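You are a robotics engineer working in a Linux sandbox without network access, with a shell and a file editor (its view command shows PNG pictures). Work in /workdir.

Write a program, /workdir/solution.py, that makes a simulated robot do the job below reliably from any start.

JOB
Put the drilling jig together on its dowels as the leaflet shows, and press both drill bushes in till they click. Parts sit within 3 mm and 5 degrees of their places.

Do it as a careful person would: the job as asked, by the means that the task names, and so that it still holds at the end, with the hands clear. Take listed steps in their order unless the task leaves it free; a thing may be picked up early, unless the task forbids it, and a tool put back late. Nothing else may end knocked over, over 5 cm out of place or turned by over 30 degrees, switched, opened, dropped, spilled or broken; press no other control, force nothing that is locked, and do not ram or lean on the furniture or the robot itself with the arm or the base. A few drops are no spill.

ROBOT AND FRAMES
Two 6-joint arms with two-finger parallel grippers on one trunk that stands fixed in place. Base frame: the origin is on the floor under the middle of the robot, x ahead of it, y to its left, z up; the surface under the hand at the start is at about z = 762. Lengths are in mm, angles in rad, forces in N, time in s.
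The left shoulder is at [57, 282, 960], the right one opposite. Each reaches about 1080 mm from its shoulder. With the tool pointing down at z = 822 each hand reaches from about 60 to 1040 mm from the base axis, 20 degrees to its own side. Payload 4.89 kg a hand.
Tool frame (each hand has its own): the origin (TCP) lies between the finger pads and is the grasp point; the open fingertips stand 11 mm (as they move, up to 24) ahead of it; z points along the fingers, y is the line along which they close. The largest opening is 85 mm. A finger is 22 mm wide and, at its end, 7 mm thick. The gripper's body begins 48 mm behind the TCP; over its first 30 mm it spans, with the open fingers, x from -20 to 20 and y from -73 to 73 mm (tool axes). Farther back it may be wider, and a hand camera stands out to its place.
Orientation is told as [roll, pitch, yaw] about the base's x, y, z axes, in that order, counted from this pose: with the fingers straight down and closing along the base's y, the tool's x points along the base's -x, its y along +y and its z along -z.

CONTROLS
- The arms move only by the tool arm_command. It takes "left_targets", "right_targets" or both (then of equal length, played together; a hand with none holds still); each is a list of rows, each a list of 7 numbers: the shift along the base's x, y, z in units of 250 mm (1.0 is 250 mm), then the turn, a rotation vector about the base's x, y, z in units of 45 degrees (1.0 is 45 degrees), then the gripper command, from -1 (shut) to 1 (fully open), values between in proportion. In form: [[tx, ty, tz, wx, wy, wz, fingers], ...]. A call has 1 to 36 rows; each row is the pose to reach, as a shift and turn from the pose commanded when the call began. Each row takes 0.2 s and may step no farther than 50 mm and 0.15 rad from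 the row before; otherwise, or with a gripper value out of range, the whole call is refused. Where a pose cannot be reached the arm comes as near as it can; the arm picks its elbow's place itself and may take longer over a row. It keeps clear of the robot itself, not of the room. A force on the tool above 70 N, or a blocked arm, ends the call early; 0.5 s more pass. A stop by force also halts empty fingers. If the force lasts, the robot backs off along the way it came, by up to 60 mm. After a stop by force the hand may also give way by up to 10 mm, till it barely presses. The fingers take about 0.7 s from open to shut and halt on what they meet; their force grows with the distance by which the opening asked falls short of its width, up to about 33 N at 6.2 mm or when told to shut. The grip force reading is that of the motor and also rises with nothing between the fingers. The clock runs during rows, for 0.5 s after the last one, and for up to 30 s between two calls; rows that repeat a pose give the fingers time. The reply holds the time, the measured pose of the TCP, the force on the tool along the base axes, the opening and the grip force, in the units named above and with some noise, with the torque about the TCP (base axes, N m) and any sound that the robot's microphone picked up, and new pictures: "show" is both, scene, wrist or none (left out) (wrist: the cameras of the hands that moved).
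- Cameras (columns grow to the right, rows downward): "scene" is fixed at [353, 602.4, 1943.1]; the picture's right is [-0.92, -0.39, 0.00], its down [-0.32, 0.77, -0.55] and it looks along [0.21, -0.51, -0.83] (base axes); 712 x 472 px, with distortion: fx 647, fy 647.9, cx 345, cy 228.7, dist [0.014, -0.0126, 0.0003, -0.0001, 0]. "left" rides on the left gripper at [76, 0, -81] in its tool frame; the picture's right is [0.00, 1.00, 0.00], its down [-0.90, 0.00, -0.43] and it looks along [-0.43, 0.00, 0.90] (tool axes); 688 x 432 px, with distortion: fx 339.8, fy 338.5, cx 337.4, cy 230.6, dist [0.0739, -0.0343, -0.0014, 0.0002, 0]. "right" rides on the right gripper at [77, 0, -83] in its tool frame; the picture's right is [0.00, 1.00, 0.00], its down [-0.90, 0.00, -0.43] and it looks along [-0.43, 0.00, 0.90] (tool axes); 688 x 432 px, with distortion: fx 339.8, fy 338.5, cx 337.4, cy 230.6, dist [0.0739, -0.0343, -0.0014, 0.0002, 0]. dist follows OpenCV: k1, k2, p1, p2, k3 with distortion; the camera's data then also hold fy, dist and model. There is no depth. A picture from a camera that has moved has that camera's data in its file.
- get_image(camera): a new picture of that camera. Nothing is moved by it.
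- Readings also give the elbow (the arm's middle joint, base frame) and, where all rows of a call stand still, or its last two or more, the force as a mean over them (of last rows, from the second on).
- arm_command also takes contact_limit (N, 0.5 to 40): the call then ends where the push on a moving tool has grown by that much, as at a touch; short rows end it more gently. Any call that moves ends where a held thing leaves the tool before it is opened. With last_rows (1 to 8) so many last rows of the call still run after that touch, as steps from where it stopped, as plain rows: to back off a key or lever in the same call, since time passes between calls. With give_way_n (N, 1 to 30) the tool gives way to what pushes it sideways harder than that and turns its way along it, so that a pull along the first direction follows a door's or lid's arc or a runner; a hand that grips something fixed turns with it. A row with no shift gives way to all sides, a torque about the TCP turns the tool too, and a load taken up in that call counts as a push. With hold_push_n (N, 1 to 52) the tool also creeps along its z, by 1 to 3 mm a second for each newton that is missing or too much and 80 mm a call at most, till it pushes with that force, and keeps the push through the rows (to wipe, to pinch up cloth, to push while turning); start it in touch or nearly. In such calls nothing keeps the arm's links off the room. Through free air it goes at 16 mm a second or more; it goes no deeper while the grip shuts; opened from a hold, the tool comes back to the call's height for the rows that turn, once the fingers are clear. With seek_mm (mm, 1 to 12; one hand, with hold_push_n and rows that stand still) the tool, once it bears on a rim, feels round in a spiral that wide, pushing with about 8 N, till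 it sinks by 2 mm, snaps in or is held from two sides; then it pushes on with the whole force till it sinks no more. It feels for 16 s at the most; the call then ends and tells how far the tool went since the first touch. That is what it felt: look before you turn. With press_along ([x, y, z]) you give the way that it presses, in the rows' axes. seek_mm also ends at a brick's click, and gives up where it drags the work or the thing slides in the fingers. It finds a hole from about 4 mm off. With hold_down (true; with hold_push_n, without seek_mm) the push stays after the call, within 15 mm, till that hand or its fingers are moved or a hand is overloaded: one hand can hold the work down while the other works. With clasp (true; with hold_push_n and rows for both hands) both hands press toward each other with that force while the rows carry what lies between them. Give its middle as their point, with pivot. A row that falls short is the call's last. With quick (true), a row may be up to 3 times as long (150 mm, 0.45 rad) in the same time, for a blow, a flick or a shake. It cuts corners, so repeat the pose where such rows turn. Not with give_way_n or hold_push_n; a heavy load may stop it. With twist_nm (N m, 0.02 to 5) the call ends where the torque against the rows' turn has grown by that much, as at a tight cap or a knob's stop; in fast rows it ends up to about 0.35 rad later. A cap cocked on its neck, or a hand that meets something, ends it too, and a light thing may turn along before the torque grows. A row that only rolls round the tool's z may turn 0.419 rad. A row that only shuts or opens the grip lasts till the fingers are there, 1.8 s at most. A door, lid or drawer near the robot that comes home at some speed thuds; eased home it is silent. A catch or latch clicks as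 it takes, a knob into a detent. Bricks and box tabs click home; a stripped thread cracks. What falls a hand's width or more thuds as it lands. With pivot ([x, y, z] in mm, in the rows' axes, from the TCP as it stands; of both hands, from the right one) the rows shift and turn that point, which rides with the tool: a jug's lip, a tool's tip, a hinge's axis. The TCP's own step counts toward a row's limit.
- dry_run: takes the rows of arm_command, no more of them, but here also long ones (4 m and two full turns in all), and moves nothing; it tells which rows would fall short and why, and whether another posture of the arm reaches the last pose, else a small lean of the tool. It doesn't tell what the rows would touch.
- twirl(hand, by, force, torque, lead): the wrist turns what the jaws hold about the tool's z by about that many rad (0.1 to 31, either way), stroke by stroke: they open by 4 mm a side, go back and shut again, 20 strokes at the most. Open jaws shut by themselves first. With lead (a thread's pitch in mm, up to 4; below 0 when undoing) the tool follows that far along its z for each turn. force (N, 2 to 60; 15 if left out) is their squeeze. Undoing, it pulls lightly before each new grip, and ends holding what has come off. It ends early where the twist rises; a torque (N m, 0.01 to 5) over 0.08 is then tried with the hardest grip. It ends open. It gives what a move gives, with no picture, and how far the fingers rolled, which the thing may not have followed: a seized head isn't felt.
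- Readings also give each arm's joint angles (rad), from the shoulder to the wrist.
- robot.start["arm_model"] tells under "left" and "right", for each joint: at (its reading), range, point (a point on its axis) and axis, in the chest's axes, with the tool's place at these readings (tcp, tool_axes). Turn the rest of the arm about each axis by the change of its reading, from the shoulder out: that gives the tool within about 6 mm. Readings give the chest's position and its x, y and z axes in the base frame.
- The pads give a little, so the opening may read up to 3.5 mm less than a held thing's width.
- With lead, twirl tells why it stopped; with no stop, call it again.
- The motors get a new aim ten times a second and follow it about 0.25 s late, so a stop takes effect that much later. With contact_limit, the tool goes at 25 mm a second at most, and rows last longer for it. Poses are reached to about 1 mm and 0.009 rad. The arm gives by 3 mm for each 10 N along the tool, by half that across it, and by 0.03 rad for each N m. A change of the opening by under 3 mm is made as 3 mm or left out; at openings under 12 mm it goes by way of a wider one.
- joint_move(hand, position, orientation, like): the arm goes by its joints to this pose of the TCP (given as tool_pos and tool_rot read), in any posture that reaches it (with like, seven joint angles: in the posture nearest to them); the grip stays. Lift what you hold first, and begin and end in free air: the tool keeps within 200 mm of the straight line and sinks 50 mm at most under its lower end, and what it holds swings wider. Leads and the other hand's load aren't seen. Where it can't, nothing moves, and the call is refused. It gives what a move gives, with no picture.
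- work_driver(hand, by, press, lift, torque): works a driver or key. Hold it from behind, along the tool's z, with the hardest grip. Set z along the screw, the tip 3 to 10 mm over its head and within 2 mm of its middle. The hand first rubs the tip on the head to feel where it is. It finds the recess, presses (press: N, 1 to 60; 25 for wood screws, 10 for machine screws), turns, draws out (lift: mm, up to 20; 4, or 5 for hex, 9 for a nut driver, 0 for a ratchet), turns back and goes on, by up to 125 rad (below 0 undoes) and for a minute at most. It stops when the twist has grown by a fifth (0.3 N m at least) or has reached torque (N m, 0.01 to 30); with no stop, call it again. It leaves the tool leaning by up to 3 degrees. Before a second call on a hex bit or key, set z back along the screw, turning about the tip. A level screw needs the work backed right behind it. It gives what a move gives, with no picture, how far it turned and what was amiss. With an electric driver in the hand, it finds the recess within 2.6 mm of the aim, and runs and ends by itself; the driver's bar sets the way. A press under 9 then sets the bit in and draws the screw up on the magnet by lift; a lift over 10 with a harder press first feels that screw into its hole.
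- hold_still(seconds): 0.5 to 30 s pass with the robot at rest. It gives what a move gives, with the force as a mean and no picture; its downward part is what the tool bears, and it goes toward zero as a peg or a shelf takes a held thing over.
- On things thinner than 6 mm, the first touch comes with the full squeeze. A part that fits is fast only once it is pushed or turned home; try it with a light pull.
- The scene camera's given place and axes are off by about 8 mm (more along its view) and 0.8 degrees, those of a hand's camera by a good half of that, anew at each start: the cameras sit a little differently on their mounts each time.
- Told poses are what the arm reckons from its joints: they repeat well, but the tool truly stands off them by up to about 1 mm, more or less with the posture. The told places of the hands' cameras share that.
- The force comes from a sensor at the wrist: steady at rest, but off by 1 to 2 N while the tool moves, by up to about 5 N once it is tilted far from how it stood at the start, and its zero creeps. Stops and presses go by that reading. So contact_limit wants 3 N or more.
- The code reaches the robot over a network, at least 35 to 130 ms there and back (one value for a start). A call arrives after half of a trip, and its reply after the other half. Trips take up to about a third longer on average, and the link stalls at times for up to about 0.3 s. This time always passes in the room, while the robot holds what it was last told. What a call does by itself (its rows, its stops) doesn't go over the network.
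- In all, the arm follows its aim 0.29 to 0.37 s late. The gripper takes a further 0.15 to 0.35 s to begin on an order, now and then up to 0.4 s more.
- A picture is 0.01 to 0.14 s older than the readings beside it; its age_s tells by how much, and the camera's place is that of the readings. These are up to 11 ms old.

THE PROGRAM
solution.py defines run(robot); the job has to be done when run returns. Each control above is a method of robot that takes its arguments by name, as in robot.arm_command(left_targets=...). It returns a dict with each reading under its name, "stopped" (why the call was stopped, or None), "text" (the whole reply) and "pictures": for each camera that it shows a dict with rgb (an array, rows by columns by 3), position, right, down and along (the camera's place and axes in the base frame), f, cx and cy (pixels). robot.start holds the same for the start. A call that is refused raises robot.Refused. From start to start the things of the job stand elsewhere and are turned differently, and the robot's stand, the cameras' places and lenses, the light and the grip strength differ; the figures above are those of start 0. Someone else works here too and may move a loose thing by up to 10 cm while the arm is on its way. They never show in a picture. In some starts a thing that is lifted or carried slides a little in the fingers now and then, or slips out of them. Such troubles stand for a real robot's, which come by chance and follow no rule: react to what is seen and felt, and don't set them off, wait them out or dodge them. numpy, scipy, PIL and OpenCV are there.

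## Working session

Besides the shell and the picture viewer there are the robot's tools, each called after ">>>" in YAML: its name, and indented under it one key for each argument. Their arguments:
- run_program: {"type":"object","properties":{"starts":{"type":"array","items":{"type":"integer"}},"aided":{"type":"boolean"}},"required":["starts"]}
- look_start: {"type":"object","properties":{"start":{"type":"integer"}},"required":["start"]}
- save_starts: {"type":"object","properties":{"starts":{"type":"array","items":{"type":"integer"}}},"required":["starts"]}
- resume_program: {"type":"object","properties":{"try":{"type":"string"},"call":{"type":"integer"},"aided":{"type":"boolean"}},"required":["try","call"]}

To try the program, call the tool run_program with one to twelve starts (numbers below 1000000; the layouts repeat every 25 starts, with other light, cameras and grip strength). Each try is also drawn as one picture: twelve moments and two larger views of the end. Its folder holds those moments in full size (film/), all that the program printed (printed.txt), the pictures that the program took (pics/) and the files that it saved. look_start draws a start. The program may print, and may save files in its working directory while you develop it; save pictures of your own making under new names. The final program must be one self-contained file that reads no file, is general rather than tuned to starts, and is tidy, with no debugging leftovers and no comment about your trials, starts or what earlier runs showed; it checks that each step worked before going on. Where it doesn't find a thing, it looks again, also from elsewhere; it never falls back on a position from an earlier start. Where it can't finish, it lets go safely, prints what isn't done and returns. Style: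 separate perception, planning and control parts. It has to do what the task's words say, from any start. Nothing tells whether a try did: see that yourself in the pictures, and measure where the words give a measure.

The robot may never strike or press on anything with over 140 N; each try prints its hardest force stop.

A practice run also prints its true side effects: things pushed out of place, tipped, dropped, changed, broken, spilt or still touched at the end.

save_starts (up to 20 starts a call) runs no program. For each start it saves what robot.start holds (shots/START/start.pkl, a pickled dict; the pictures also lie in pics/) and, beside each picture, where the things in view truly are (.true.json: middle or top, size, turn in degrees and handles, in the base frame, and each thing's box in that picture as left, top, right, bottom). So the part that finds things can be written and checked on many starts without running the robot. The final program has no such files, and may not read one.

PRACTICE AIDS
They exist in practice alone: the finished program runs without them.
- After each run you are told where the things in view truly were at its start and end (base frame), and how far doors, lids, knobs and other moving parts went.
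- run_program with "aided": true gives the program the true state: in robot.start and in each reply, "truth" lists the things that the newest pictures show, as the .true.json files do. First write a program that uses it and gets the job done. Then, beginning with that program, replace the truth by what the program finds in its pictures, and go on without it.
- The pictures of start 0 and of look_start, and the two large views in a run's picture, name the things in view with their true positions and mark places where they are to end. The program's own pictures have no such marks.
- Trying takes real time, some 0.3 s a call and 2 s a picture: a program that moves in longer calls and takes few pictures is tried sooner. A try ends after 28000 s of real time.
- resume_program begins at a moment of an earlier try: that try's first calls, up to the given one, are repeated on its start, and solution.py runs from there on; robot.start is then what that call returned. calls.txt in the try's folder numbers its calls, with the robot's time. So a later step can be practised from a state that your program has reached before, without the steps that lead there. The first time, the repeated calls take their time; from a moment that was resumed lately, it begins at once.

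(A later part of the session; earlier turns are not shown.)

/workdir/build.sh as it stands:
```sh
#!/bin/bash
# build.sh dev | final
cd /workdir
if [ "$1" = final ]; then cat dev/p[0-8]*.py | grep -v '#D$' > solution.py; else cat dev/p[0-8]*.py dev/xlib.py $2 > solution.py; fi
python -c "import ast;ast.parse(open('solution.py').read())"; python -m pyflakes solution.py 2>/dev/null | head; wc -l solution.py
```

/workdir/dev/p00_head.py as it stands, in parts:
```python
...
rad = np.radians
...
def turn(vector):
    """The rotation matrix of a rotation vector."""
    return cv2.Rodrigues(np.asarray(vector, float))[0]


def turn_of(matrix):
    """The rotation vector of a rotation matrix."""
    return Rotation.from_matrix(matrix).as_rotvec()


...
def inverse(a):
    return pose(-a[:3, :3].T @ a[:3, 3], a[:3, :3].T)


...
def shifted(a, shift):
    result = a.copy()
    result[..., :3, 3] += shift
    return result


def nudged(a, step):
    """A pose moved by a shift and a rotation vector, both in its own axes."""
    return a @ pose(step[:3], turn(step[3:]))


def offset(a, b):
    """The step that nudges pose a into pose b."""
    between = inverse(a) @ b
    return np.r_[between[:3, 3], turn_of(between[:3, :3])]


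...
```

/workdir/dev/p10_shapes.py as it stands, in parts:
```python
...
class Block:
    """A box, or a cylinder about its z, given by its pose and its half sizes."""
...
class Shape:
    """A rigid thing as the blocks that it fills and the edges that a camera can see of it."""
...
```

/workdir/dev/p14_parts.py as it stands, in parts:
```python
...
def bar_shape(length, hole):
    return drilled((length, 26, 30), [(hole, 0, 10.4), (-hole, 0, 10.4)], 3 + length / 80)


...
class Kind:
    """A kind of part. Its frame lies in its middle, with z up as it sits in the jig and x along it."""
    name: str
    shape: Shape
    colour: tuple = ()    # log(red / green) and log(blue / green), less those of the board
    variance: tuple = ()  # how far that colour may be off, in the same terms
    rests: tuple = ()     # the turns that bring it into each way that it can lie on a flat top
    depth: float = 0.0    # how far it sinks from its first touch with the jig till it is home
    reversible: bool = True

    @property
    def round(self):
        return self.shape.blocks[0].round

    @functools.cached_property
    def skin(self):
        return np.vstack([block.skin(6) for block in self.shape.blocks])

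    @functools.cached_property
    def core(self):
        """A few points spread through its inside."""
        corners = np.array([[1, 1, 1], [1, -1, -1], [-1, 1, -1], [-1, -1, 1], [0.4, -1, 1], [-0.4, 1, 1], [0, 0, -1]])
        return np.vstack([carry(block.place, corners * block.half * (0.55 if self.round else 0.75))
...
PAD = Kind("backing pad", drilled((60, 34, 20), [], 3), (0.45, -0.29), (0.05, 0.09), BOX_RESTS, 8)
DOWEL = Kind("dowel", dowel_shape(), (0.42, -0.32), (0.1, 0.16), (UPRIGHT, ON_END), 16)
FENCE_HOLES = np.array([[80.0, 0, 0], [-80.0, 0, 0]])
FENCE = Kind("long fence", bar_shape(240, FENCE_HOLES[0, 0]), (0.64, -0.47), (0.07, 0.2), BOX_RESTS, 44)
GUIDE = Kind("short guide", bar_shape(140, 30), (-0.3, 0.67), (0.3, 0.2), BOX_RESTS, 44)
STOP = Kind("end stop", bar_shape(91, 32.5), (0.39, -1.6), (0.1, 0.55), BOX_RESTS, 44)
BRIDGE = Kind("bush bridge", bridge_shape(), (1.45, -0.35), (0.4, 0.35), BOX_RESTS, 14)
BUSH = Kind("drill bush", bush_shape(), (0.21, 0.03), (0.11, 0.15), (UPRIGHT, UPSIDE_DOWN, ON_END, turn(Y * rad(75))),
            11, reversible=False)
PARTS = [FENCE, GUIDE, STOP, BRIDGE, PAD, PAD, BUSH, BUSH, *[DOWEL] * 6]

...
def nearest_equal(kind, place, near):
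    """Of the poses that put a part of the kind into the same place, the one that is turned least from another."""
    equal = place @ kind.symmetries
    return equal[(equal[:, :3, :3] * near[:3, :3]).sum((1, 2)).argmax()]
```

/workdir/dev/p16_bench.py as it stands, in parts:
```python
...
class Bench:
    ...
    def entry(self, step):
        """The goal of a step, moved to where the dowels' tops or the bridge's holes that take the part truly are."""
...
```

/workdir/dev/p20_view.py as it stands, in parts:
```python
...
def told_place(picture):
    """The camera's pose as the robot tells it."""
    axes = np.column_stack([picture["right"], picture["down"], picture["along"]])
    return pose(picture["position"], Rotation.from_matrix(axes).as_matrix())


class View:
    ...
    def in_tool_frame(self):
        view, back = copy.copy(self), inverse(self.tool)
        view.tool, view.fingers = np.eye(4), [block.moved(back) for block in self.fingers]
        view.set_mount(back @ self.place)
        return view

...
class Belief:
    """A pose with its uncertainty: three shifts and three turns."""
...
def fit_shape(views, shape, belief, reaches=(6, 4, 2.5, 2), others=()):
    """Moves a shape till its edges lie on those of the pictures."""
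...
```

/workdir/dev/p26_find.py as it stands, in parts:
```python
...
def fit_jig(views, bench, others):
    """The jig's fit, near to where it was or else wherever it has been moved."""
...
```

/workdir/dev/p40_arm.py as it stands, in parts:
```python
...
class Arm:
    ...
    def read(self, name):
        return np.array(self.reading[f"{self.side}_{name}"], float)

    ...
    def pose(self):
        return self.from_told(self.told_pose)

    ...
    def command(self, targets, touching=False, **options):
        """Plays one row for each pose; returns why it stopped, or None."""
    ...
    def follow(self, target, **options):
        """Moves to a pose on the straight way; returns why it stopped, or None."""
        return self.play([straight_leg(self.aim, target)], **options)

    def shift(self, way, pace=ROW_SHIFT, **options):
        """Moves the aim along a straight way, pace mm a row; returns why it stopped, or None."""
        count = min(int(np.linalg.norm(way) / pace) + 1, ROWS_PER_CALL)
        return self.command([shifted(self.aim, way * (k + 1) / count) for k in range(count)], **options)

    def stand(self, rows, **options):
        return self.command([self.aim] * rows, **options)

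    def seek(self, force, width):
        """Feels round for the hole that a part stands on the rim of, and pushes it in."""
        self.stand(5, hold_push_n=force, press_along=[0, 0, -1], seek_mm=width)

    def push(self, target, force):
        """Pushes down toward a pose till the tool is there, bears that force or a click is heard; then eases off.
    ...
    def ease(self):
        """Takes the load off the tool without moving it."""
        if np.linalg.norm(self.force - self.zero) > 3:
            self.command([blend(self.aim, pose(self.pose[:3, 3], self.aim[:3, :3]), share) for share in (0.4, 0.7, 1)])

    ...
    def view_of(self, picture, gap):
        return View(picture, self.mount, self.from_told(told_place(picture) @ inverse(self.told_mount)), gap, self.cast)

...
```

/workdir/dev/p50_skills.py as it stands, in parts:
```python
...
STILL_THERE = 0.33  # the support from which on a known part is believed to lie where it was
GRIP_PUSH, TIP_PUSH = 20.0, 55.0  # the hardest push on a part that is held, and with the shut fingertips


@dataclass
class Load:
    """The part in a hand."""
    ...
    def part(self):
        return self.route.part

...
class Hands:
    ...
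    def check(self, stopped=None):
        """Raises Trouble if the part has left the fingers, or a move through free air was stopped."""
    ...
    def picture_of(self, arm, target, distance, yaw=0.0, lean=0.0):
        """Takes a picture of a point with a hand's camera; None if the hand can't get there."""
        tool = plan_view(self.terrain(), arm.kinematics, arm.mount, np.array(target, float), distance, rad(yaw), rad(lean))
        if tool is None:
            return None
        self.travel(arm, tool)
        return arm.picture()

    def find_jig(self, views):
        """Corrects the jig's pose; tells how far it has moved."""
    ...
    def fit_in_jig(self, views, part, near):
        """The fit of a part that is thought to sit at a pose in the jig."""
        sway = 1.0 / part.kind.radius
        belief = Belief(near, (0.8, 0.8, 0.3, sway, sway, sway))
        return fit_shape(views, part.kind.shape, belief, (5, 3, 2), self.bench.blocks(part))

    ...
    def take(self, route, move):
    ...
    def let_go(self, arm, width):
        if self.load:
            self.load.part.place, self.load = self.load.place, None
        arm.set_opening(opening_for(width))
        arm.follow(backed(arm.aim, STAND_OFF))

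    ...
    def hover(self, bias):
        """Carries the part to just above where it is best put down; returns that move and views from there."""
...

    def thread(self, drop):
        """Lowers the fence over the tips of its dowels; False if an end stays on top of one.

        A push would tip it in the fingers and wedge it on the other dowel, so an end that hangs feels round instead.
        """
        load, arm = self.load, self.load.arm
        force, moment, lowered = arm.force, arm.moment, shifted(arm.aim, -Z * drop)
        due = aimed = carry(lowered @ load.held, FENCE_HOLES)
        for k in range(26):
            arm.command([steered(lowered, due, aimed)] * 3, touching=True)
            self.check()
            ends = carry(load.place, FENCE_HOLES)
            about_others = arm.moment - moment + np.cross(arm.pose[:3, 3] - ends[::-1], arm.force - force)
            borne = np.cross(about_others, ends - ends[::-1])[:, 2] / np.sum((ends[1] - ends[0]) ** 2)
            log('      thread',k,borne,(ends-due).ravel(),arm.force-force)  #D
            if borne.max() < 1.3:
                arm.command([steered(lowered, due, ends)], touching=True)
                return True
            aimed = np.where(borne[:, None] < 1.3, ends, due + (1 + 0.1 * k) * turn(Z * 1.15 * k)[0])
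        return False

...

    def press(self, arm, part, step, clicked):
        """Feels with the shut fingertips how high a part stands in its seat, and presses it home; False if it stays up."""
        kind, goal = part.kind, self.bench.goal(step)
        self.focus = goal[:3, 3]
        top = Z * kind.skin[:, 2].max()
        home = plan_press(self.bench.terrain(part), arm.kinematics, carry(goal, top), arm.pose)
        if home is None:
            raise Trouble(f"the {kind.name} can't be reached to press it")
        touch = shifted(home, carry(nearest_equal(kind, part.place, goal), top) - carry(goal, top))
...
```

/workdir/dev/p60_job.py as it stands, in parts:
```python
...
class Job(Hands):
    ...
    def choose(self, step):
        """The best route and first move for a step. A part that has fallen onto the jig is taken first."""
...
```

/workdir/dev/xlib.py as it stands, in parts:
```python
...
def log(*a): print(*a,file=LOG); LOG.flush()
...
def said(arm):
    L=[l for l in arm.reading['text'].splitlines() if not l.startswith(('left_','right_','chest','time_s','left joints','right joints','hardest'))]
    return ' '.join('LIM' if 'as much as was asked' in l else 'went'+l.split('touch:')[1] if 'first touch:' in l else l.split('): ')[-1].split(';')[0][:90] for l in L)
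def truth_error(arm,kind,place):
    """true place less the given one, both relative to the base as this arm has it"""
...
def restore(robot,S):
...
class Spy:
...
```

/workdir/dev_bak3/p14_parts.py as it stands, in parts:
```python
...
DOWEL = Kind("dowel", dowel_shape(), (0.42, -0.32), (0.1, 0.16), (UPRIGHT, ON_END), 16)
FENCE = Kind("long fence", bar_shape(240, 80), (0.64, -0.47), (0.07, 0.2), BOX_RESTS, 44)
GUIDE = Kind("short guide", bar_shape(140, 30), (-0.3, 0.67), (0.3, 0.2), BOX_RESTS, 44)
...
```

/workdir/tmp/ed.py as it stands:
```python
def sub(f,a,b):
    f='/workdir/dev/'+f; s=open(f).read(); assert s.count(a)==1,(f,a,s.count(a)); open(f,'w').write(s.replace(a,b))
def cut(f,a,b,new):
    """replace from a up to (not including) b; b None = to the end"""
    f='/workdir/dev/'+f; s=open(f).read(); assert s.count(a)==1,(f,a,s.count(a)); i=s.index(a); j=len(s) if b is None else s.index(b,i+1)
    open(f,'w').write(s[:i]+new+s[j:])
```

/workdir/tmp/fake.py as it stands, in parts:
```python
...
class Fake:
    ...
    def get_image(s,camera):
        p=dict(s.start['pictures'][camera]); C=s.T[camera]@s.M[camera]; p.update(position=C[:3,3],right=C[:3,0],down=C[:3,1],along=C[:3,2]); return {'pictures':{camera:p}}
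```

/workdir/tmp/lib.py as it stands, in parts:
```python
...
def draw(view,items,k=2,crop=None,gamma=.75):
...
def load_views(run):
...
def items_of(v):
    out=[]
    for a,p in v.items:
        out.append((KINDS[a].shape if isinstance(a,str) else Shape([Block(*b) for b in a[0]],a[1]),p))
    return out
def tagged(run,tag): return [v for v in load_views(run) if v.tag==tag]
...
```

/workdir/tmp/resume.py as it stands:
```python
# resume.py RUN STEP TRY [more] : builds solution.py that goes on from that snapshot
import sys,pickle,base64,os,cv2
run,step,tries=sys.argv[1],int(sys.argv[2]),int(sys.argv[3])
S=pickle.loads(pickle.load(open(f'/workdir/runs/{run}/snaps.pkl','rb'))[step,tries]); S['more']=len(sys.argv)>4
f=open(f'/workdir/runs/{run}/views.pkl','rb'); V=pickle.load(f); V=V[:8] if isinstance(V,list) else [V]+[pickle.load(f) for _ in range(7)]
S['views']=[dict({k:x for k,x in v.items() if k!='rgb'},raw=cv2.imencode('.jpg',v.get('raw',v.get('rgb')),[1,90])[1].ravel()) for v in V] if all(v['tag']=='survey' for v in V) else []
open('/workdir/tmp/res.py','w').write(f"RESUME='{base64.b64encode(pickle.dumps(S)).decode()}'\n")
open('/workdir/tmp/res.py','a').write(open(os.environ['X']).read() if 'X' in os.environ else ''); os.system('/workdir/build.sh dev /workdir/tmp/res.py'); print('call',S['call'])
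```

```bash
cd /workdir && cat > tmp/e.py <<'EOF'
exec(open('/workdir/tmp/ed.py').read())
sub('p14_parts.py','''FENCE_HOLES = np.array([[80.0, 0, 0], [-80.0, 0, 0]])
FENCE = Kind("long fence", bar_shape(240, FENCE_HOLES[0, 0])''','''FENCE = Kind("long fence", bar_shape(240, 80)''')
sub('p40_arm.py','''    @property
    def moment(self):
        return 1000 * self.read("moment") @ self.kinematics.origin[:3, :3]

''','')
sub('p50_skills.py','''and with the shut fingertips
''','''and with the shut fingertips
# Where a part is tried on its dowels, one after the other: off the aim along it, across it, and by a twist.
PECKS = sorted(itertools.product((0, 1.4, -1.4, 2.8, -2.8), (0, 1.4, -1.4, 2.8, -2.8), (0, 0.016, -0.016)),
               key=lambda peck: np.linalg.norm(np.multiply(peck, (0.77, 1, 120))))[:35]
''')
cut('p50_skills.py','''    def thread(self''','''    def press(self''','''    def peck(self, goal):
        """Tries a drilled part on the tips of its dowels, afresh at spot after spot; False if it doesn't go over them.

        Dowels sway along with a part that is rubbed on them, and a long bar that is pushed tips in the fingers and wedges.
        """
        load, arm = self.load, self.load.arm
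        for along, across, twist in PECKS:
            tool = shifted(nudged(goal, np.r_[along, across, 0, 0, 0, twist]), Z * load.part.kind.depth) @ inverse(load.held)
            arm.command([shifted(tool, Z * rise) for rise in (4.5, 4.5, 2, -0.5, -2.5, -4.5, -4.5, -4.5)], touching=True)
            log(f'   peck {along} {across} {twist}',(load.place-goal)[:3,3],arm.force-arm.zero)  #D
            self.check()
            if (arm.force - arm.zero)[2] < 2.2:
                return True
            arm.command([shifted(tool, Z * 4.5)] * 2, touching=True)
        return False

    def sink(self, goal, search_width):
        """Lowers the part into its seat, feeling round for it if it stands on the rim; False if it doesn't enter."""
        load, arm, kind = self.load, self.load.arm, self.load.part.kind

        def height():
            return (load.place - goal)[2, 3]

        def entered():
            return height() < kind.depth - (2 if kind.round else 2.5)

        for force in (12, 18):
            for rise in (7, 4.5):
                arm.follow(shifted(goal @ inverse(load.held), Z * (kind.depth + rise)))
            arm.zero = arm.force
            log('   aligned',np.r_[load.place[:3,3]-goal[:3,3],turn_of(load.place[:3,:3]@goal[:3,:3].T)]*DEG)  #D
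            if kind in DRILLED and force == 12 and not self.peck(goal):
                if kind is FENCE:
                    return False
                continue
            arm.shift(-Z * (height() + 3), pace=2, contact_limit=force - 3)
            log(f'   down h {height():.1f}',load.place[:2,3]-goal[:2,3],'F',arm.force,said(arm),truth_error(arm,kind,goal))  #D
            if not entered():
                arm.seek(force, search_width)
                log(f'   SEEK h {height():.1f}',load.place[:2,3]-goal[:2,3],'F',arm.force,said(arm),truth_error(arm,kind,goal))  #D
            self.check()
            if entered():
                return True
            arm.shift(Z * 7)
        return False

    def insert(self, step, move, views, search_width):
        """Brings the part into its seat, as far as it goes while the fingers hold it; False if it doesn't enter."""
        load, arm, kind = self.load, self.load.arm, self.load.part.kind
        if self.find_jig(views) > 5:
            return False
        if kind is BUSH:
            bridge = next(part for part in self.bench.parts if part.kind is BRIDGE)
            bridge.place = self.fit_in_jig(views, bridge, bridge.place).place
        goal = nearest_equal(kind, self.bench.entry(step), move.place)
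        if not self.sink(goal, search_width):
            return False
        if (left := (load.place - goal)[2, 3]) > 1.2:
            arm.push(goal @ inverse(load.held) if kind is DOWEL else shifted(arm.pose, -Z * left), GRIP_PUSH)
            log(f'   more h {(load.place-goal)[2,3]:.1f}',load.place[:2,3]-goal[:2,3],'F',arm.force,said(arm),truth_error(arm,kind,goal))  #D
        arm.ease()
        place = shifted(self.bench.goal(step), Z * max((load.place - goal)[2, 3], 0))
        self.let_go(arm, load.width)
        load.part.place = place
        return True

''')
sub('p14_parts.py','''PARTS = [FENCE, GUIDE, STOP, BRIDGE, PAD''','''DRILLED = [FENCE, GUIDE, STOP, BRIDGE]  # the kinds that go onto dowels
PARTS = [*DRILLED, PAD''')
EOF
python tmp/e.py && cat > dev/e7.py <<'EOF'

def run(robot):
    import base64
    robot=Spy(robot)
    try:
        S=pickle.loads(base64.b64decode(RESUME)); job=restore(robot,S); step=S['step']
        route,move=job.choose(step); job.take(route,move)
        for ex,ey,eyaw in [(0,0,0),(1.5,0,0),(0,1,1.2),(0,-1,0),(-2,2,0),(0,4,-1)]:
            move,views=job.hover(0)
            load,arm,kind=job.load,job.load.arm,job.load.part.kind
            job.find_jig(views)
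            goal=nearest_equal(kind,job.bench.entry(step),move.place)
            g=pose(goal[:3,3]+(ex,ey,0),turn(Z*rad(eyaw))@goal[:3,:3])
            log('TRY',ex,ey,eyaw)
            if job.sink(g,2):
                arm.ease(); arm.shift(Z*(52-load.place[2,3]+goal[2,3]),pace=2,contact_limit=9); log(said(arm))
            arm.shift(Z*15)
    except Exception: log(traceback.format_exc())
EOF
X=dev/e7.py python tmp/resume.py 016_start28 8 0
```

```text
2381 solution.py
call 368
```

>>> resume_program:
  try: "016_start28"
  call: 368
  aided: true

```text
start 28: the program ran to its end; ended at 800 s after 124 calls; force stops 0; side effects: jig fence is still touched; picture: runs/019_start28/film.png
truly, at the start (base frame, mm): backing pad middle [1012.0, -411.0, 780.0], turned -118.0 degrees; backing pad middle [819.0, -314.0, 784.0], turned 95.0 degrees; long dowel middle [760.0, 160.0, 804.0], turned -90.0 degrees; long dowel middle [760.0, 118.0, 804.0], turned -90.0 degrees; long dowel middle [760.0, 76.0, 804.0], turned -90.0 degrees; long dowel middle [815.0, 160.0, 804.0], turned -90.0 degrees; long dowel middle [815.0, 118.0, 804.0], turned -90.0 degrees; long dowel middle [815.0, 76.0, 804.0], turned -90.0 degrees; long fence middle [940.0, -306.0, 789.0], turned 96.0 degrees; short guide middle [957.0, 55.0, 789.0], turned -107.0 degrees; end stop middle [687.0, -35.0, 786.0], turned 131.0 degrees; bush bridge middle [713.0, -249.0, 780.0], turned 5.0 degrees; drill bush middle [653.0, -327.0, 772.0], turned -51.0 degrees; drill bush middle [774.0, -341.0, 784.0], turned 95.0 degrees; jig base middle [815.0, -120.0, 786.0], turned -90.0 degrees
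truly, at the end (base frame, mm): backing pad middle [815.0, -51.0, 800.0], turned -90.0 degrees; backing pad middle [815.0, -205.0, 800.0], turned -90.0 degrees; long dowel middle [848.0, 4.0, 812.0], turned -90.0 degrees; long dowel middle [848.0, -50.0, 812.0], turned -147.0 degrees; long dowel middle [847.0, -210.0, 812.0], turned -146.0 degrees; long dowel middle [782.0, -110.0, 812.0], turned -45.0 degrees; long dowel middle [783.0, -50.0, 812.0], turned -30.0 degrees; long dowel middle [783.0, 4.0, 812.0], turned -105.0 degrees; long fence middle [847.0, -130.0, 878.0], turned -91.0 degrees; short guide middle [957.0, 55.0, 789.0], turned -107.0 degrees; end stop middle [686.0, -35.0, 786.0], turned 131.0 degrees; bush bridge middle [713.0, -249.0, 780.0], turned 5.0 degrees; drill bush middle [653.0, -327.0, 772.0], turned -51.0 degrees; drill bush middle [774.0, -341.0, 784.0], turned 95.0 degrees; jig base middle [815.0, -120.0, 786.0], turned -90.0 degrees; drilling jig board middle [850.0, -120.0, 778.0], turned -90.0 degrees
```

```bash
cd /workdir && awk '/peck/{n++; last=$0; f=f" "$NF; next} n{print n" pecks; forces"f; print last; n=0; f=""} {print}' runs/019_start28/log.txt | grep -v "aligned\|jig sup" | sed 's/  */ /g' | cut -c1-200
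```

```text
 take long fence right lean 1 skew 0 w 26 cost 0.4 sup 0.87 merit 0.86 [ 0.9 1.2 -0.5 0.1 0.0 -0.1] at [ 125.0 -187.0 -9.0] TRUE[-1.9 -1.0 -0.4] T0
 gap 26.0 F [-0.4 0.3 -0.8] off [ 0.5 -0.0 -0.0 0.2 0.1 0.3]
 held sup 0.66 n 106 [-0.1 0.1 0.3 -0.1] TRUE[ 0.1 -1.6 0.6] T0 home True lean 0
TRY 0 0 0
3 pecks; forces 4.7] 7.4] 0.2]
 peck -1.4 0 0 [-0.0 1.6 39.7] [-0.0 0.6 0.2]
 down h 0.1 [0.2 1.8] F [-2.0 -1.1 4.7] TRUE[-0.5 -1.2 0.0] T0

 held sup 0.65 n 106 [-0.1 -0.1 0.1 0.4] TRUE[ 0.3 -0.6 0.1] T1 home True lean 0
TRY 1.5 0 0
3 pecks; forces 3.6] 7.0] -0.2]
 peck -1.4 0 0 [-0.2 1.9 39.7] [-0.6 -0.0 -0.2]
 down h -0.1 [-0.1 2.1] F [-2.5 -0.3 4.9] TRUE[-1.0 -0.2 0.0] T0

 held sup 0.67 n 104 [ 0.2 -0.0 0.0 -0.5] TRUE[ 0.6 -0.9 0.2] T0 home True lean 0
TRY 0 1 1.2
9 pecks; forces 5.2] 3.8] 5.0] 3.6] 4.8] 4.2] 7.9] 4.5] -0.1]
 peck -1.4 -1.4 0 [ 1.4 1.4 39.8] [-0.5 1.3 -0.1]
 down h -0.6 [1.1 1.3] F [-1.5 0.3 3.3] TRUE[ 0.5 -1.2 0.0] T0

 held sup 0.68 n 104 [ 0.1 0.0 -0.2 -0.5] TRUE[ 0.4 -1.4 0.7] T0 home True lean 0
TRY 0 -1 0
3 pecks; forces 6.7] 6.2] -0.3]
 peck -1.4 0 0 [ 0.5 1.3 39.7] [ 0.8 0.8 -0.3]
 down h -0.2 [0.1 1.9] F [-2.2 -0.3 3.6] TRUE[-0.5 -0.2 0.0] T0

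 held sup 0.67 n 104 [-0.0 -0.0 -0.2 0.0] TRUE[ 0.7 -1.0 0.5] T0 home True lean 1
TRY -2 2 0
5 pecks; forces 6.0] 5.6] 6.6] 7.5] -0.1]
 peck 0 -1.4 0 [ 1.6 0.4 40.0] [-0.2 -0.1 -0.1]
 down h -0.3 [ 1.9 -0.3] F [ 0.3 -1.6 3.2] TRUE[ 1.5 -3.2 0.0] T0

 held sup 0.67 n 104 [ 0.1 -0.0 0.1 -0.4] TRUE[ 0.1 -0.6 0.6] T0 home True lean 1
TRY 0 4 -1
2 pecks; forces 6.4] 0.0]
 peck 1.4 0 0 [ 0.1 -1.2 39.3] [0.5 0.5 0.0]
 down h -0.3 [ 0.8 -1.5] F [-1.9 -0.0 3.0] TRUE[ 0.5 -4.2 0.0] T0
```

```bash
cd /workdir && cat dev/p22_calib.py; sed -n 80,140p tmp/lib.py; cat > tmp/t18.py <<'EOF'
exec(open('/workdir/tmp/lib.py').read())
for run in ('016_start28','016_start29','016_start58'):
  print(run)
  for v in tagged(run,'jig')[:26:2]:
    (bl,ed),pl=v.items[0]
    sh=Shape([Block(*b) for b in bl],ed)
    f=fit_shape([v],sh,Belief(pl,(5,5,5,.03,.03,.03)),(6,4,2.5,2))
    print(round(f.support,2),f.count,'eye',v.eye.round(),'tool x',v.tool[:3,0].round(1),(f.place[:3,3]-pl[:3,3]).round(1),(turn_of(f.place[:3,:3]@pl[:3,:3].T)*57.3).round(2))
EOF
python tmp/t18.py
```

```text
# ======================================================================================
# Perception: the base, and how the cameras sit on the hands
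# ======================================================================================


def dark_spots(view):
    """The middles of small dark spots on bright ground."""
    grey = view.rgb.mean(2)
    ground = cv2.morphologyEx(grey, cv2.MORPH_CLOSE, np.ones((33, 33), np.uint8))
    _, labels, stats, middles = cv2.connectedComponentsWithStats((grey < 0.7 * ground).astype(np.uint8))
    width, height, area = stats[:, 2:].T
    bright = sample(ground, middles[None])[0] > 0.65 * np.percentile(grey, 98)
    return middles[(area > 15) & (area < 900) & (area > 0.55 * width * height) & bright
                   & (np.maximum(width, height) < 2.5 * np.minimum(width, height))]


def find_base(view, level):
    """The base's pose, from the pattern of its holes in one picture; None if it doesn't show."""
    pixels = dark_spots(view)
    if len(pixels) < 4:
        return None
    spots = view.on_level(pixels, level) @ [1, 1j, 0]
    holes = HOLES @ [1, 1j, 0]
    guesses = {}
    for (a, b), (i, j) in itertools.product(itertools.combinations(range(len(holes)), 2),
                                            itertools.permutations(range(len(spots)), 2)):
        factor = (spots[j] - spots[i]) / (holes[b] - holes[a])
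        if 0.75 < abs(factor) < 1.3:
            origin = spots[i] - factor * holes[a]
            apart = np.abs((origin + factor * holes)[:, None] - spots)
            pairs = tuple(np.where(apart.min(1) < 4, apart.argmin(1), -1))
            if sum(k >= 0 for k in pairs) >= 4:
                middle = view.eye + (np.array([origin.real, origin.imag, level]) - view.eye) / abs(factor)
                guesses[pairs] = pose(middle, turn(Z * np.angle(factor)))
    fits = [fit_shape([view], BASE, Belief(guess, (9, 9, 9, 0.03, 0.03, 0.05))) for guess in guesses.values()]
    best = max(fits, key=lambda fit: fit.support, default=None)
    return best.place if best and best.support > 0.55 else None


def calibrate(views, bases, mount):
    """How the camera and the gripper truly sit in the told tool frame, and the base's pose.

    bases holds the base's pose as each view shows it with the camera at the told mount.
    """
    seen = [inverse(view.place) @ base for view, base in zip(views, bases)]
    base, gripper = pose(bases[0][:3, 3], turn(Z * turn_of(bases[0][:3, :3])[2])), np.eye(4)
    arm_error = np.array([0.3, 0.3, 0.3, 0.0012, 0.0012, 0.0012])
    gripper_error = np.array([0.6, 0.6, 0.4, 0.002, 0.002, 0.002])
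    scale = np.array([1, 1, 1, 0.005, 0.005, 0.005])

    def disagreement(x):
        return np.concatenate([offset(nudged(base, x[6:]), view.tool @ nudged(mount, x[:6]) @ t) / scale
                               for view, t in zip(views, seen)] + [x[:6] / scale / 30, x[9:11] / 0.002])

    x = least_squares(disagreement, np.zeros(12), x_scale=np.tile(scale, 2)).x
    mount, base = nudged(mount, x[:6]), nudged(base, x[6:])
    for reach in (8, 4, 2):
        of_base, of_fingers = [], []
        for view, t in zip(views, seen):
            view.set_mount(mount)
            of_base.append(match_shape(view, BASE, view.place @ t, 2))
            edges = finger_edges(view.gap)
            of_fingers.append(match_edges(view, view.tool @ gripper, edges[:, :3], edges[:, 3:6], edges[:, 12], reach))

        def errors(x):
            camera, fingers = nudged(mount, x[:6]), nudged(gripper, x[12:18])
            rows = [x[9:11] / 0.002, offset(np.eye(4), fingers) / gripper_error]
            for view, slip, on_base, on_fingers in zip(views, x[18:].reshape(-1, 6), of_base, of_fingers):
                in_camera = inverse(nudged(view.tool, slip) @ camera) @ nudged(base, x[6:12])
                rows += [softened(on_base.errors(in_camera), 0.5) * on_base.strength, slip / arm_error,
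                         softened(on_fingers.errors(inverse(camera) @ fingers), reach / 4) * on_fingers.strength]
            return np.concatenate(rows)

        x = least_squares(errors, np.zeros(18 + 6 * len(views)), x_scale=np.tile(scale, 3 + len(views)), max_nfev=12).x
        mount, base, gripper = nudged(mount, x[:6]), nudged(base, x[6:12]), nudged(gripper, x[12:18])
    return mount, gripper, base


def softened(errors, tolerance):
    """Errors whose squares grow only slowly beyond the tolerance."""
    return np.sign(errors) * tolerance * np.sqrt(np.log1p((errors / tolerance) ** 2))


        for v in V[k:k+8]: v.cast=c; v.__dict__.pop('colours',None)
    return V
def pose_err(k,a,b):
    if k.round:
        d=a[:3,2]@b[:3,2]; ang=np.degrees(np.arccos(np.clip(abs(d) if k.reversible else d,-1,1)))
    else: ang=min(np.degrees(np.linalg.norm(offset(a@S,b)[3:])) for S in k.symmetries)
    return np.linalg.norm(a[:3,3]-b[:3,3]),ang
def items_of(v):
    out=[]
    for a,p in v.items:
        out.append((KINDS[a].shape if isinstance(a,str) else Shape([Block(*b) for b in a[0]],a[1]),p))
    return out
def tagged(run,tag): return [v for v in load_views(run) if v.tag==tag]
def plot(series,w=1200,h=170,step=.5):
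    im=np.full((h,w,3),255,np.uint8); S=np.array(series); lo,hi=S.min()-.1,S.max()+.1
    Y_=lambda v:int((hi-v)/(hi-lo)*(h-1))
    for g in np.arange(np.ceil(lo/step)*step,hi,step): cv2.line(im,(0,Y_(g)),(w,Y_(g)),(215,215,215) if abs(g)>1e-6 else (90,90,90),1)
    for s,c in zip(S,((200,0,0),(0,0,220),(0,150,0))):
        p=np.array([(int(i*(w-1)/(len(s)-1)),Y_(v)) for i,v in enumerate(s)]); cv2.polylines(im,[p],False,c,1,cv2.LINE_AA)
        for q in p: cv2.circle(im,tuple(q),2,c,-1)
    im[-2:]=0; return im
016_start28
0.67 95 eye [  -4. -165.  125.] tool x [-0. -1.  0.] [-0.1  0.1 -0. ] [ 0.02 -0.18 -0.  ]
0.68 186 eye [-121.   72.   69.] tool x [-0.9  0.  -0.5] [-0.3  0.   0.1] [-0.04 -0.15 -0.16]
0.89 194 eye [ -8. -10. 196.] tool x [-0.1 -1.   0. ] [-0. -0.  0.] [-0.08 -0.24 -0.01]
0.89 210 eye [-46. -88. 137.] tool x [-1.  0. -0.] [ 0.1  0.3 -0.2] [-0.08 -0.2  -0.02]
0.91 257 eye [-45.  73. 137.] tool x [-1. -0.  0.] [0.  0.1 0. ] [-0.1  -0.19 -0.02]
0.83 265 eye [-41. 144. 127.] tool x [-1.   0.3 -0. ] [ 0.  -0.  -0.1] [0.03 0.06 0.05]
0.85 334 eye [-105.   30.  127.] tool x [-1.   0.3  0. ] [-0.  -0.   0.2] [ 0.08 -0.04  0.03]
0.75 275 eye [-109.   69.  128.] tool x [-1.  0.  0.] [ 0.   0.  -0.2] [ 0.03 -0.09 -0.01]
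0.76 151 eye [-97. 161. 128.] tool x [-0.9  0.5  0. ] [ 0.1 -0.1  0. ] [-0.14 -0.22 -0.03]
0.41 319 eye [ 29. -90. 160.] tool x [-0. -1.  0.] [ 0.5 -0.8  2.1] [-0.57 -0.73  0.32]
0.58 611 eye [ 24. -90. 195.] tool x [-0.1 -1.  -0. ] [ 0.  -0.1  0.1] [ 0.04 -0.22 -0.02]
0.52 537 eye [ -7. -79. 196.] tool x [-0.5 -0.9  0. ] [-0.2 -0.  -0.5] [ 0.35  0.1  -0.08]
0.67 580 eye [-32. -57. 196.] tool x [-0.8 -0.6  0. ] [-0.   0.3 -0.3] [ 0.01 -0.11 -0.02]
016_start29
0.62 122 eye [-70. -89. 111.] tool x [-1.  0. -0.] [ 0.1 -0.1  0. ] [ 0.08 -0.01 -0.02]
0.7 167 eye [-70.  67. 111.] tool x [-1.  0. -0.] [-0.1 -0.   0.1] [0.05 0.01 0.01]
0.88 225 eye [-52. -90. 146.] tool x [-1.  0. -0.] [0.1 0.1 0.1] [0.04 0.11 0.02]
0.9 292 eye [-51.  70. 145.] tool x [-1.  0.  0.] [ 0.2  0.1 -0.1] [-0.01  0.09  0.04]
0.9 280 eye [-49. 146. 145.] tool x [-1.   0.3 -0. ] [ 0.  0. -0.] [-0.04  0.11 -0.01]
0.91 347 eye [-114.   31.  145.] tool x [-1.   0.3 -0. ] [-0.1 -0.1 -0. ] [0.01 0.03 0.  ]
0.85 356 eye [-117.   70.  149.] tool x [-1. -0. -0.] [ 0.1  0.1 -0. ] [ 0.01 -0.14  0.01]
0.81 295 eye [-117.  124.  146.] tool x [-1.  0.  0.] [-0.2 -0.   0.2] [-0.02 -0.1  -0.03]
0.52 385 eye [ 32.  74. 169.] tool x [ 0.  1. -0.] [-0.1 -0.1  0.1] [ 0.31 -0.63 -0.28]
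0.45 514 eye [-32. 125. 181.] tool x [ 0.  1. -0.] [0.  0.  0.4] [ 0.07 -0.22 -0.03]
0.56 524 eye [-85. 124. 181.] tool x [-1.  0.  0.] [ 0.  -0.1 -0.2] [-0.13 -0.07  0.02]
0.72 412 eye [  64. -157.  197.] tool x [-0.5 -0.9  0. ] [ 0.2  0.2 -0. ] [ 0.28 -0.32 -0.05]
0.64 621 eye [-70.  67. 189.] tool x [-1.  0. -0.] [ 0.  -0.  -0.2] [0.24 0.13 0.07]
016_start58
0.73 85 eye [  -1. -163.  120.] tool x [ 0. -1. -0.] [-0.2  0.   0.3] [ 0.15 -0.01  0.02]
0.75 127 eye [ -1.  -7. 120.] tool x [-0. -1. -0.] [ 0.  -0.1 -0.1] [ 0.17 -0.03 -0.  ]
0.88 184 eye [-46. -90. 132.] tool x [-1.  0.  0.] [0.  0.1 0. ] [ 0.12 -0.13  0.05]
0.9 261 eye [-46.  70. 137.] tool x [-1.  0. -0.] [ 0.  -0.1 -0.1] [ 0.07 -0.11  0.01]
0.85 276 eye [-43. 143. 137.] tool x [-1.   0.3  0. ] [-0.  -0.1 -0. ] [ 0.   -0.01  0.  ]
0.87 324 eye [-101.   47.  137.] tool x [-0.9  0.5  0. ] [-0.1 -0.  -0. ] [ 0.03 -0.04  0.01]
0.76 302 eye [-110.   69.  137.] tool x [-1.  0.  0.] [ 0.3  0.1 -0.1] [ 0.05 -0.08  0.03]
0.82 222 eye [-108.  142.  137.] tool x [-1.   0.2  0. ] [-0.1 -0.3  0. ] [-0.08 -0.03 -0.11]
0.54 369 eye [ 31.  68. 161.] tool x [-0.  1.  0.] [-0.1 -0.2  0. ] [ 0.15 -0.69 -0.18]
0.45 538 eye [-34. 118. 172.] tool x [-0.  1. -0.] [-0.2 -0.   0.1] [ 0.03  0.24 -0.  ]
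0.53 492 eye [-79. 122. 172.] tool x [-1. -0. -0.] [ 0.2 -0.  -0.2] [-0.16 -0.31 -0.  ]
0.54 497 eye [-79.  70. 152.] tool x [-1.  0.  0.] [0.1 0.1 0.3] [-0.09 -0.22 -0.01]
0.76 527 eye [-68.  47. 165.] tool x [-0.9 -0.5 -0. ] [ 0.2  0.1 -0. ] [ 0.05 -0.22  0.02]
```

```bash
cd /workdir && cat > tmp/t18.py <<'EOF'
exec(open('/workdir/tmp/lib.py').read())
V=load_views('016_start28')
H=[v for v in V if v.tag=='held']; J=[v for v in V if v.tag=='jig']
v=H[1]; it=items_of(J[0])
im=draw(v,[(PAD.shape,v.items[0][1],(0,0,255)),(it[0][0],it[0][1],(0,0,255))],k=2)
cv2.imwrite('/workdir/tmp/a.png',im)
print(v.items[0][1][:3,3],it[0][1][:3,3],v.tool[:3,3],v.focal,v.centre,v.lens)
f=fit_shape([x.in_tool_frame() for x in H[:2]],PAD.shape,Belief(inverse(v.tool)@v.items[0][1],(5,5,5,.05,.05,.05)),(8,6,4,2.5,2))
print(f.support,(v.tool@f.place)[:3,3],turn_of((v.tool@f.place)[:3,:3]@v.items[0][1][:3,:3].T)*57.3)
EOF
python tmp/t18.py
```

```text
[ -0.807 -86.493  16.734] [ 0.128  0.142 -0.103] [ -0.92  -86.655  41.776] [339.8 338.5] [337.4 230.6] [ 0.074 -0.034 -0.001  0.     0.   ]
0.9255286871066297 [ -0.79  -86.475  16.712] [ 0.006  0.167 -0.072]
```

View /workdir/tmp/a.png

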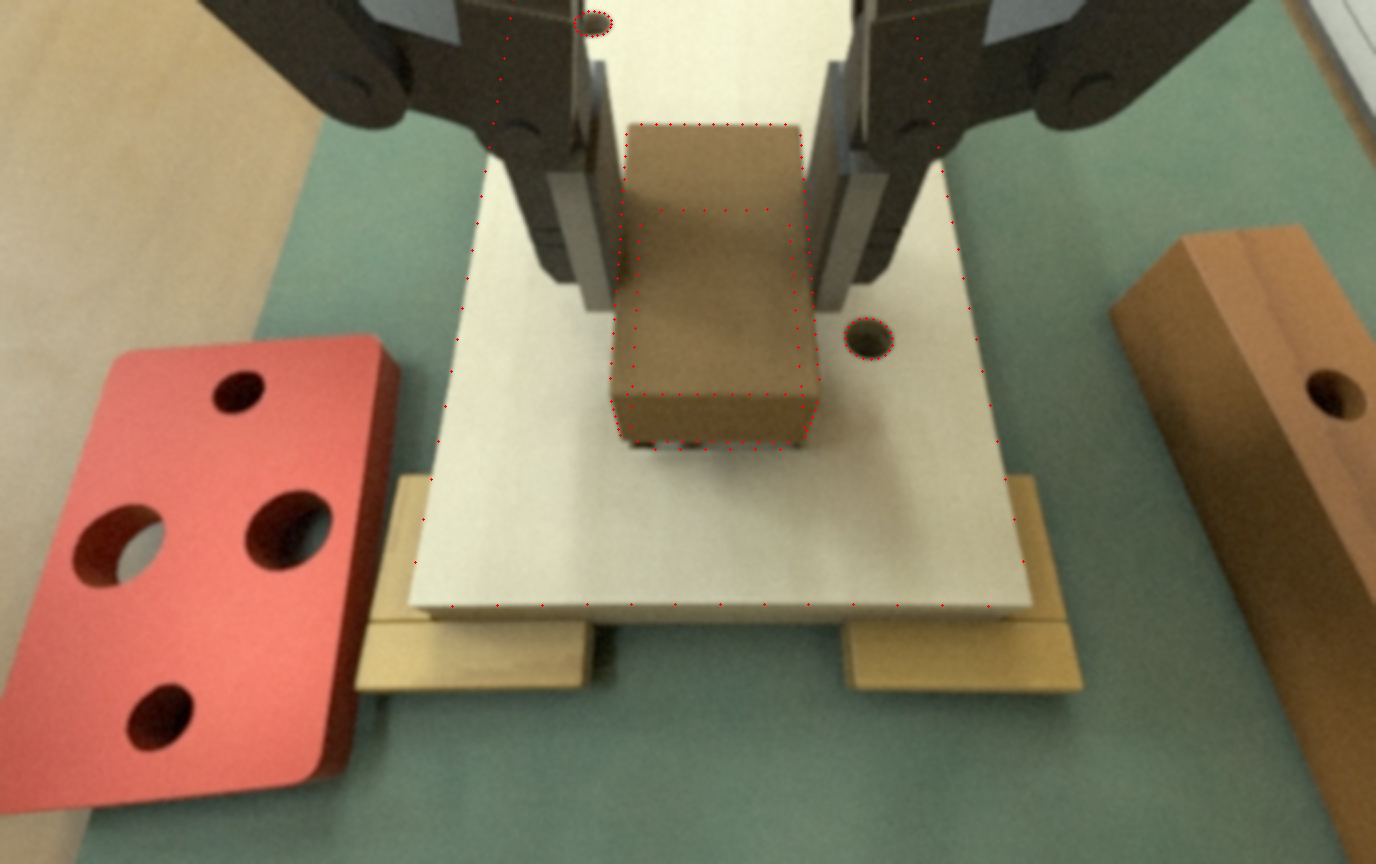

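```bash
cd /workdir && cat > dev/e7.py <<'EOF'

def run(robot):
    import base64
    robot=Spy(robot)
    np.set_printoptions(precision=2)
    try:
        S=pickle.loads(base64.b64decode(RESUME)); job=restore(robot,S); step=S['step']
        for arm in job.arms:
            log(arm.side,arm.told_mount[:3,3],'gripper',offset(np.eye(4),arm.gripper)*DEG,'mount',offset(arm.told_mount,arm.gripper@arm.mount)*DEG)
        arm=job.arms[1]
        for yaw in (0,40,80,80):
            pic=job.picture_of(arm,(0,-60,0),200,yaw)
            v=arm.view_of(*pic)
            log(yaw,'view less pose',offset(arm.pose,v.tool)*DEG,'pose less aim',offset(arm.aim,arm.pose)*DEG,pic[0].get('age_s'))
            f=fit_jig([v],job.bench,[]); log('    jig',f.support,offset(job.bench.base,f.place)*DEG)
    except Exception: log(traceback.format_exc())
EOF
X=dev/e7.py python tmp/resume.py 016_start28 8 0
```

```text
2379 solution.py
call 368
```

>>> resume_program:
  try: "016_start28"
  call: 368

```text
start 28: the program ran to its end; ended at 588 s after 13 calls; force stops 0; side effects: none; picture: runs/020_start28/film.png
truly, at the start (base frame, mm): backing pad middle [1012.0, -411.0, 780.0], turned -118.0 degrees; backing pad middle [819.0, -314.0, 784.0], turned 95.0 degrees; long dowel middle [760.0, 160.0, 804.0], turned -90.0 degrees; long dowel middle [760.0, 118.0, 804.0], turned -90.0 degrees; long dowel middle [760.0, 76.0, 804.0], turned -90.0 degrees; long dowel middle [815.0, 160.0, 804.0], turned -90.0 degrees; long dowel middle [815.0, 118.0, 804.0], turned -90.0 degrees; long dowel middle [815.0, 76.0, 804.0], turned -90.0 degrees; long fence middle [940.0, -306.0, 789.0], turned 96.0 degrees; short guide middle [957.0, 55.0, 789.0], turned -107.0 degrees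; end stop middle [687.0, -35.0, 786.0], turned 131.0 degrees; bush bridge middle [713.0, -249.0, 780.0], turned 5.0 degrees; drill bush middle [653.0, -327.0, 772.0], turned -51.0 degrees; drill bush middle [774.0, -341.0, 784.0], turned 95.0 degrees; jig base middle [815.0, -120.0, 786.0], turned -90.0 degrees
truly, at the end (base frame, mm): backing pad middle [815.0, -51.0, 800.0], turned -90.0 degrees; backing pad middle [815.0, -205.0, 800.0], turned -90.0 degrees; long dowel middle [848.0, 3.0, 812.0], turned -90.0 degrees; long dowel middle [847.0, -50.0, 812.0], turned -150.0 degrees; long dowel middle [847.0, -210.0, 812.0], turned -150.0 degrees; long dowel middle [782.0, -110.0, 812.0], turned -45.0 degrees; long dowel middle [783.0, -51.0, 812.0], turned -30.0 degrees; long dowel middle [783.0, 3.0, 812.0], turned -106.0 degrees; long fence middle [940.0, -306.0, 789.0], turned 96.0 degrees; short guide middle [957.0, 55.0, 789.0], turned -107.0 degrees; end stop middle [687.0, -35.0, 786.0], turned 131.0 degrees; bush bridge middle [713.0, -249.0, 780.0], turned 5.0 degrees; drill bush middle [653.0, -327.0, 772.0], turned -51.0 degrees; drill bush middle [774.0, -341.0, 784.0], turned 95.0 degrees; jig base middle [815.0, -120.0, 786.0], turned -90.0 degrees; drilling jig board middle [850.0, -120.0, 778.0], turned -90.0 degrees
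```

```bash
cd /workdir && cat runs/020_start28/log.txt | cut -c1-200
```

```text
left [ 77.20   0.46 -82.30] gripper [ 0.40  0.19  0.02 -0.01  0.01 -0.00] mount [ 0.03 -2.79  7.81  0.30  0.12  0.26]
right [ 76.50  -1.05 -83.30] gripper [-0.16 -0.83 -0.08  0.04  0.00 -0.01] mount [ 2.39 -1.82 -0.82 -0.36  0.11 -0.11]
0 view less pose [-0.03 -0.32  0.16 -0.01  0.01  0.07] pose less aim [ 0.14  0.35  0.18  0.10  0.08 -0.02] 0.109
    jig 0.8673226052104823 [ 0.59 -0.17  0.08 -0.01 -0.00  0.07]
40 view less pose [ 0.58 -0.10  0.47 -0.12  0.01  0.08] pose less aim [ 0.18  0.03 -0.20  0.17  0.08  0.05] 0.118
    jig 0.8923000841067626 [ 0.53 -0.02  0.06 -0.00 -0.00  0.12]
80 view less pose [ 1.11  0.39  0.24 -0.12  0.06  0.10] pose less aim [ 0.33 -0.16  0.31  0.10  0.08  0.06] 0.117
    jig 0.9160675701060331 [ 0.47  0.12  0.18  0.01 -0.00  0.04]
80 view less pose [ 1.19  0.79  0.25 -0.12  0.07  0.09] pose less aim [-0.20  0.07  0.39  0.10  0.06  0.06] 0.102
    jig 0.9070859059448987 [ 0.31  0.11  0.12  0.00 -0.01  0.04]
```

```bash
cd /workdir && cat > dev/e7.py <<'EOF'

def run(robot):
    import base64
    robot=Spy(robot)
    np.set_printoptions(precision=2)
    try:
        S=pickle.loads(base64.b64decode(RESUME)); job=restore(robot,S); step=S['step']
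        for arm in job.arms[::-1]:
          for x,y,yaw,lean in ((0,-60,0,0),(0,-60,0,0),(0,-60,40,0),(0,-60,80,0),(0,-60,80,0),(0,-60,-60,0),(0,100,0,0),(0,100,-80,0),(0,0,0,30),(-150,0,0,0)):
            if not job.picture_of(arm,(x,y,0),200,yaw,lean): continue
            before=arm.told_pose
            r=robot.get_image(camera=arm.side)
            if f'{arm.side}_tool_pos' not in r: log(list(r)); return
            arm.reading=r; cam=told_place(r['pictures'][arm.side]); T=arm.told_pose
            d=cam@inverse(arm.told_mount)
            log(arm.side,x,y,yaw,lean,'cam less reading',d[:3,3]-T[:3,3],turn_of(d[:3,:3]@T[:3,:3].T)*57.3,'moved',offset(before,T)*DEG)
    except Exception: log(traceback.format_exc())
EOF
X=dev/e7.py python tmp/resume.py 016_start28 8 0
```

```text
2380 solution.py
call 368
```

>>> resume_program:
  try: "016_start28"
  call: 368

```text
start 28: the program ran to its end; ended at 579 s after 5 calls; force stops 0; side effects: none; picture: runs/021_start28/film.png
truly, at the start (base frame, mm): backing pad middle [1012.0, -411.0, 780.0], turned -118.0 degrees; backing pad middle [819.0, -314.0, 784.0], turned 95.0 degrees; long dowel middle [760.0, 160.0, 804.0], turned -90.0 degrees; long dowel middle [760.0, 118.0, 804.0], turned -90.0 degrees; long dowel middle [760.0, 76.0, 804.0], turned -90.0 degrees; long dowel middle [815.0, 160.0, 804.0], turned -90.0 degrees; long dowel middle [815.0, 118.0, 804.0], turned -90.0 degrees; long dowel middle [815.0, 76.0, 804.0], turned -90.0 degrees; long fence middle [940.0, -306.0, 789.0], turned 96.0 degrees; short guide middle [957.0, 55.0, 789.0], turned -107.0 degrees; end stop middle [687.0, -35.0, 786.0], turned 131.0 degrees; bush bridge middle [713.0, -249.0, 780.0], turned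 5.0 degrees; drill bush middle [653.0, -327.0, 772.0], turned -51.0 degrees; drill bush middle [774.0, -341.0, 784.0], turned 95.0 degrees; jig base middle [815.0, -120.0, 786.0], turned -90.0 degrees
truly, at the end (base frame, mm): backing pad middle [815.0, -51.0, 800.0], turned -90.0 degrees; backing pad middle [815.0, -205.0, 800.0], turned -90.0 degrees; long dowel middle [848.0, 3.0, 812.0], turned -90.0 degrees; long dowel middle [847.0, -50.0, 812.0], turned -150.0 degrees; long dowel middle [847.0, -210.0, 812.0], turned -150.0 degrees; long dowel middle [782.0, -110.0, 812.0], turned -45.0 degrees; long dowel middle [783.0, -51.0, 812.0], turned -30.0 degrees; long dowel middle [783.0, 3.0, 812.0], turned -106.0 degrees; long fence middle [940.0, -306.0, 789.0], turned 96.0 degrees; short guide middle [957.0, 55.0, 789.0], turned -107.0 degrees; end stop middle [687.0, -35.0, 786.0], turned 131.0 degrees; bush bridge middle [713.0, -249.0, 780.0], turned 5.0 degrees; drill bush middle [653.0, -327.0, 772.0], turned -51.0 degrees; drill bush middle [774.0, -341.0, 784.0], turned 95.0 degrees; jig base middle [815.0, -120.0, 786.0], turned -90.0 degrees; drilling jig board middle [850.0, -120.0, 778.0], turned -90.0 degrees
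```

```bash
cd /workdir && cat runs/021_start28/log.txt | cut -c1-200; grep -n "def told_place" -A8 dev/p20_view.py; sed -n 1,60p dev/p20_view.py
```

```text
['stopped', 'text', 'taken', 'pictures']
8:def told_place(picture):
9-    """The camera's pose as the robot tells it."""
10-    axes = np.column_stack([picture["right"], picture["down"], picture["along"]])
11-    return pose(picture["position"], Rotation.from_matrix(axes).as_matrix())
12-
13-
14-class View:
15-    """A picture, with the poses of its camera and of the tool that carries the camera."""
16-
# ======================================================================================
# Perception: pictures and the fitting of shapes to them
# ======================================================================================

FINE = 16  # levels and heights that are kept as whole numbers are counted in parts of this size


def told_place(picture):
    """The camera's pose as the robot tells it."""
    axes = np.column_stack([picture["right"], picture["down"], picture["along"]])
    return pose(picture["position"], Rotation.from_matrix(axes).as_matrix())


class View:
    """A picture, with the poses of its camera and of the tool that carries the camera."""

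    def __init__(self, picture, mount, tool=None, gap=None, cast=(0.0, 0.0)):
        self.raw = picture["rgb"]
        self.focal = np.array([picture["f"], picture.get("fy", picture["f"])])
        self.centre = np.array([picture["cx"], picture["cy"]])
        self.lens = np.array(picture.get("dist", np.zeros(5)), float)
        self.size = np.array(self.raw.shape[1::-1])
        self.tool = np.eye(4) if tool is None else tool
        self.gap, self.cast = gap, cast
        self.fingers = [] if gap is None else [block.moved(self.tool) for block in finger_blocks(gap)]
        self.set_mount(mount)

    @property
    def rgb(self):
        return cv2.GaussianBlur(np.float32(self.raw), (0, 0), 0.7)

    def set_mount(self, mount):
        self.place = self.tool @ mount
        self.eye = self.place[:3, 3]

    def in_tool_frame(self):
        view, back = copy.copy(self), inverse(self.tool)
        view.tool, view.fingers = np.eye(4), [block.moved(back) for block in self.fingers]
        view.set_mount(back @ self.place)
        return view

    def project(self, points):
        """The pixels of points; those behind or far beside the camera land outside the picture."""
        return self.pixels_of((points - self.eye) @ self.place[:3, :3])

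    def pixels_of(self, local):
        depth = np.maximum(local[..., 2], 1e-3)
        x, y = (np.clip(local[..., i] / depth, -1.25, 1.25) for i in (0, 1))
        k1, k2, p1, p2, k3, fx, fy, cx, cy = np.r_[self.lens, self.focal, self.centre].tolist()
        square = x * x + y * y
        bent = np.minimum(square, 1.7)
        scale = 1 + bent * (k1 + bent * (k2 + bent * k3)) + 2 * (p1 * y + p2 * x)
        return np.stack([(x * scale + p2 * square) * fx + cx, (y * scale + p1 * square) * fy + cy], -1)

    def rays(self, pixels):
        flat = (np.reshape(pixels, (-1, 1, 2)) - self.centre) / self.focal
        flat = cv2.undistortPoints(flat, np.eye(3), self.lens).reshape(-1, 2)
        return np.column_stack([flat, np.ones(len(flat))]) @ self.place[:3, :3].T

    def on_level(self, pixels, height):
```

```bash
cd /workdir && cat > dev/e7.py <<'EOF'

def run(robot):
    import base64
    robot=Spy(robot)
    np.set_printoptions(precision=2)
    try:
        S=pickle.loads(base64.b64decode(RESUME)); job=restore(robot,S); step=S['step']
        for arm in job.arms[::-1]:
          for x,y,yaw,lean in ((0,-60,0,0),(0,-60,0,0),(0,-60,40,0),(0,-60,80,0),(0,-60,80,0),(0,-60,-60,0),(0,100,0,0),(0,100,-80,0),(0,0,0,30),(-150,0,0,0)):
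            p=job.picture_of(arm,(x,y,0),200,yaw,lean)
            if not p: continue
            d0=told_place(p[0])@inverse(arm.told_mount); T0=arm.told_pose
            arm.stand(1,show='wrist'); r=arm.reading
            cam=told_place(r['pictures'][arm.side]); T=arm.told_pose
            d=cam@inverse(arm.told_mount)
            log(arm.side,x,y,yaw,lean,'cam less reading',d[:3,3]-T[:3,3],turn_of(d[:3,:3]@T[:3,:3].T)*57.3,'get_image',d0[:3,3]-T0[:3,3],'moved',(T-T0)[:3,3],list(r['pictures']))
    except Exception: log(traceback.format_exc())
EOF
X=dev/e7.py python tmp/resume.py 016_start28 8 0
```

```text
2380 solution.py
call 368
```

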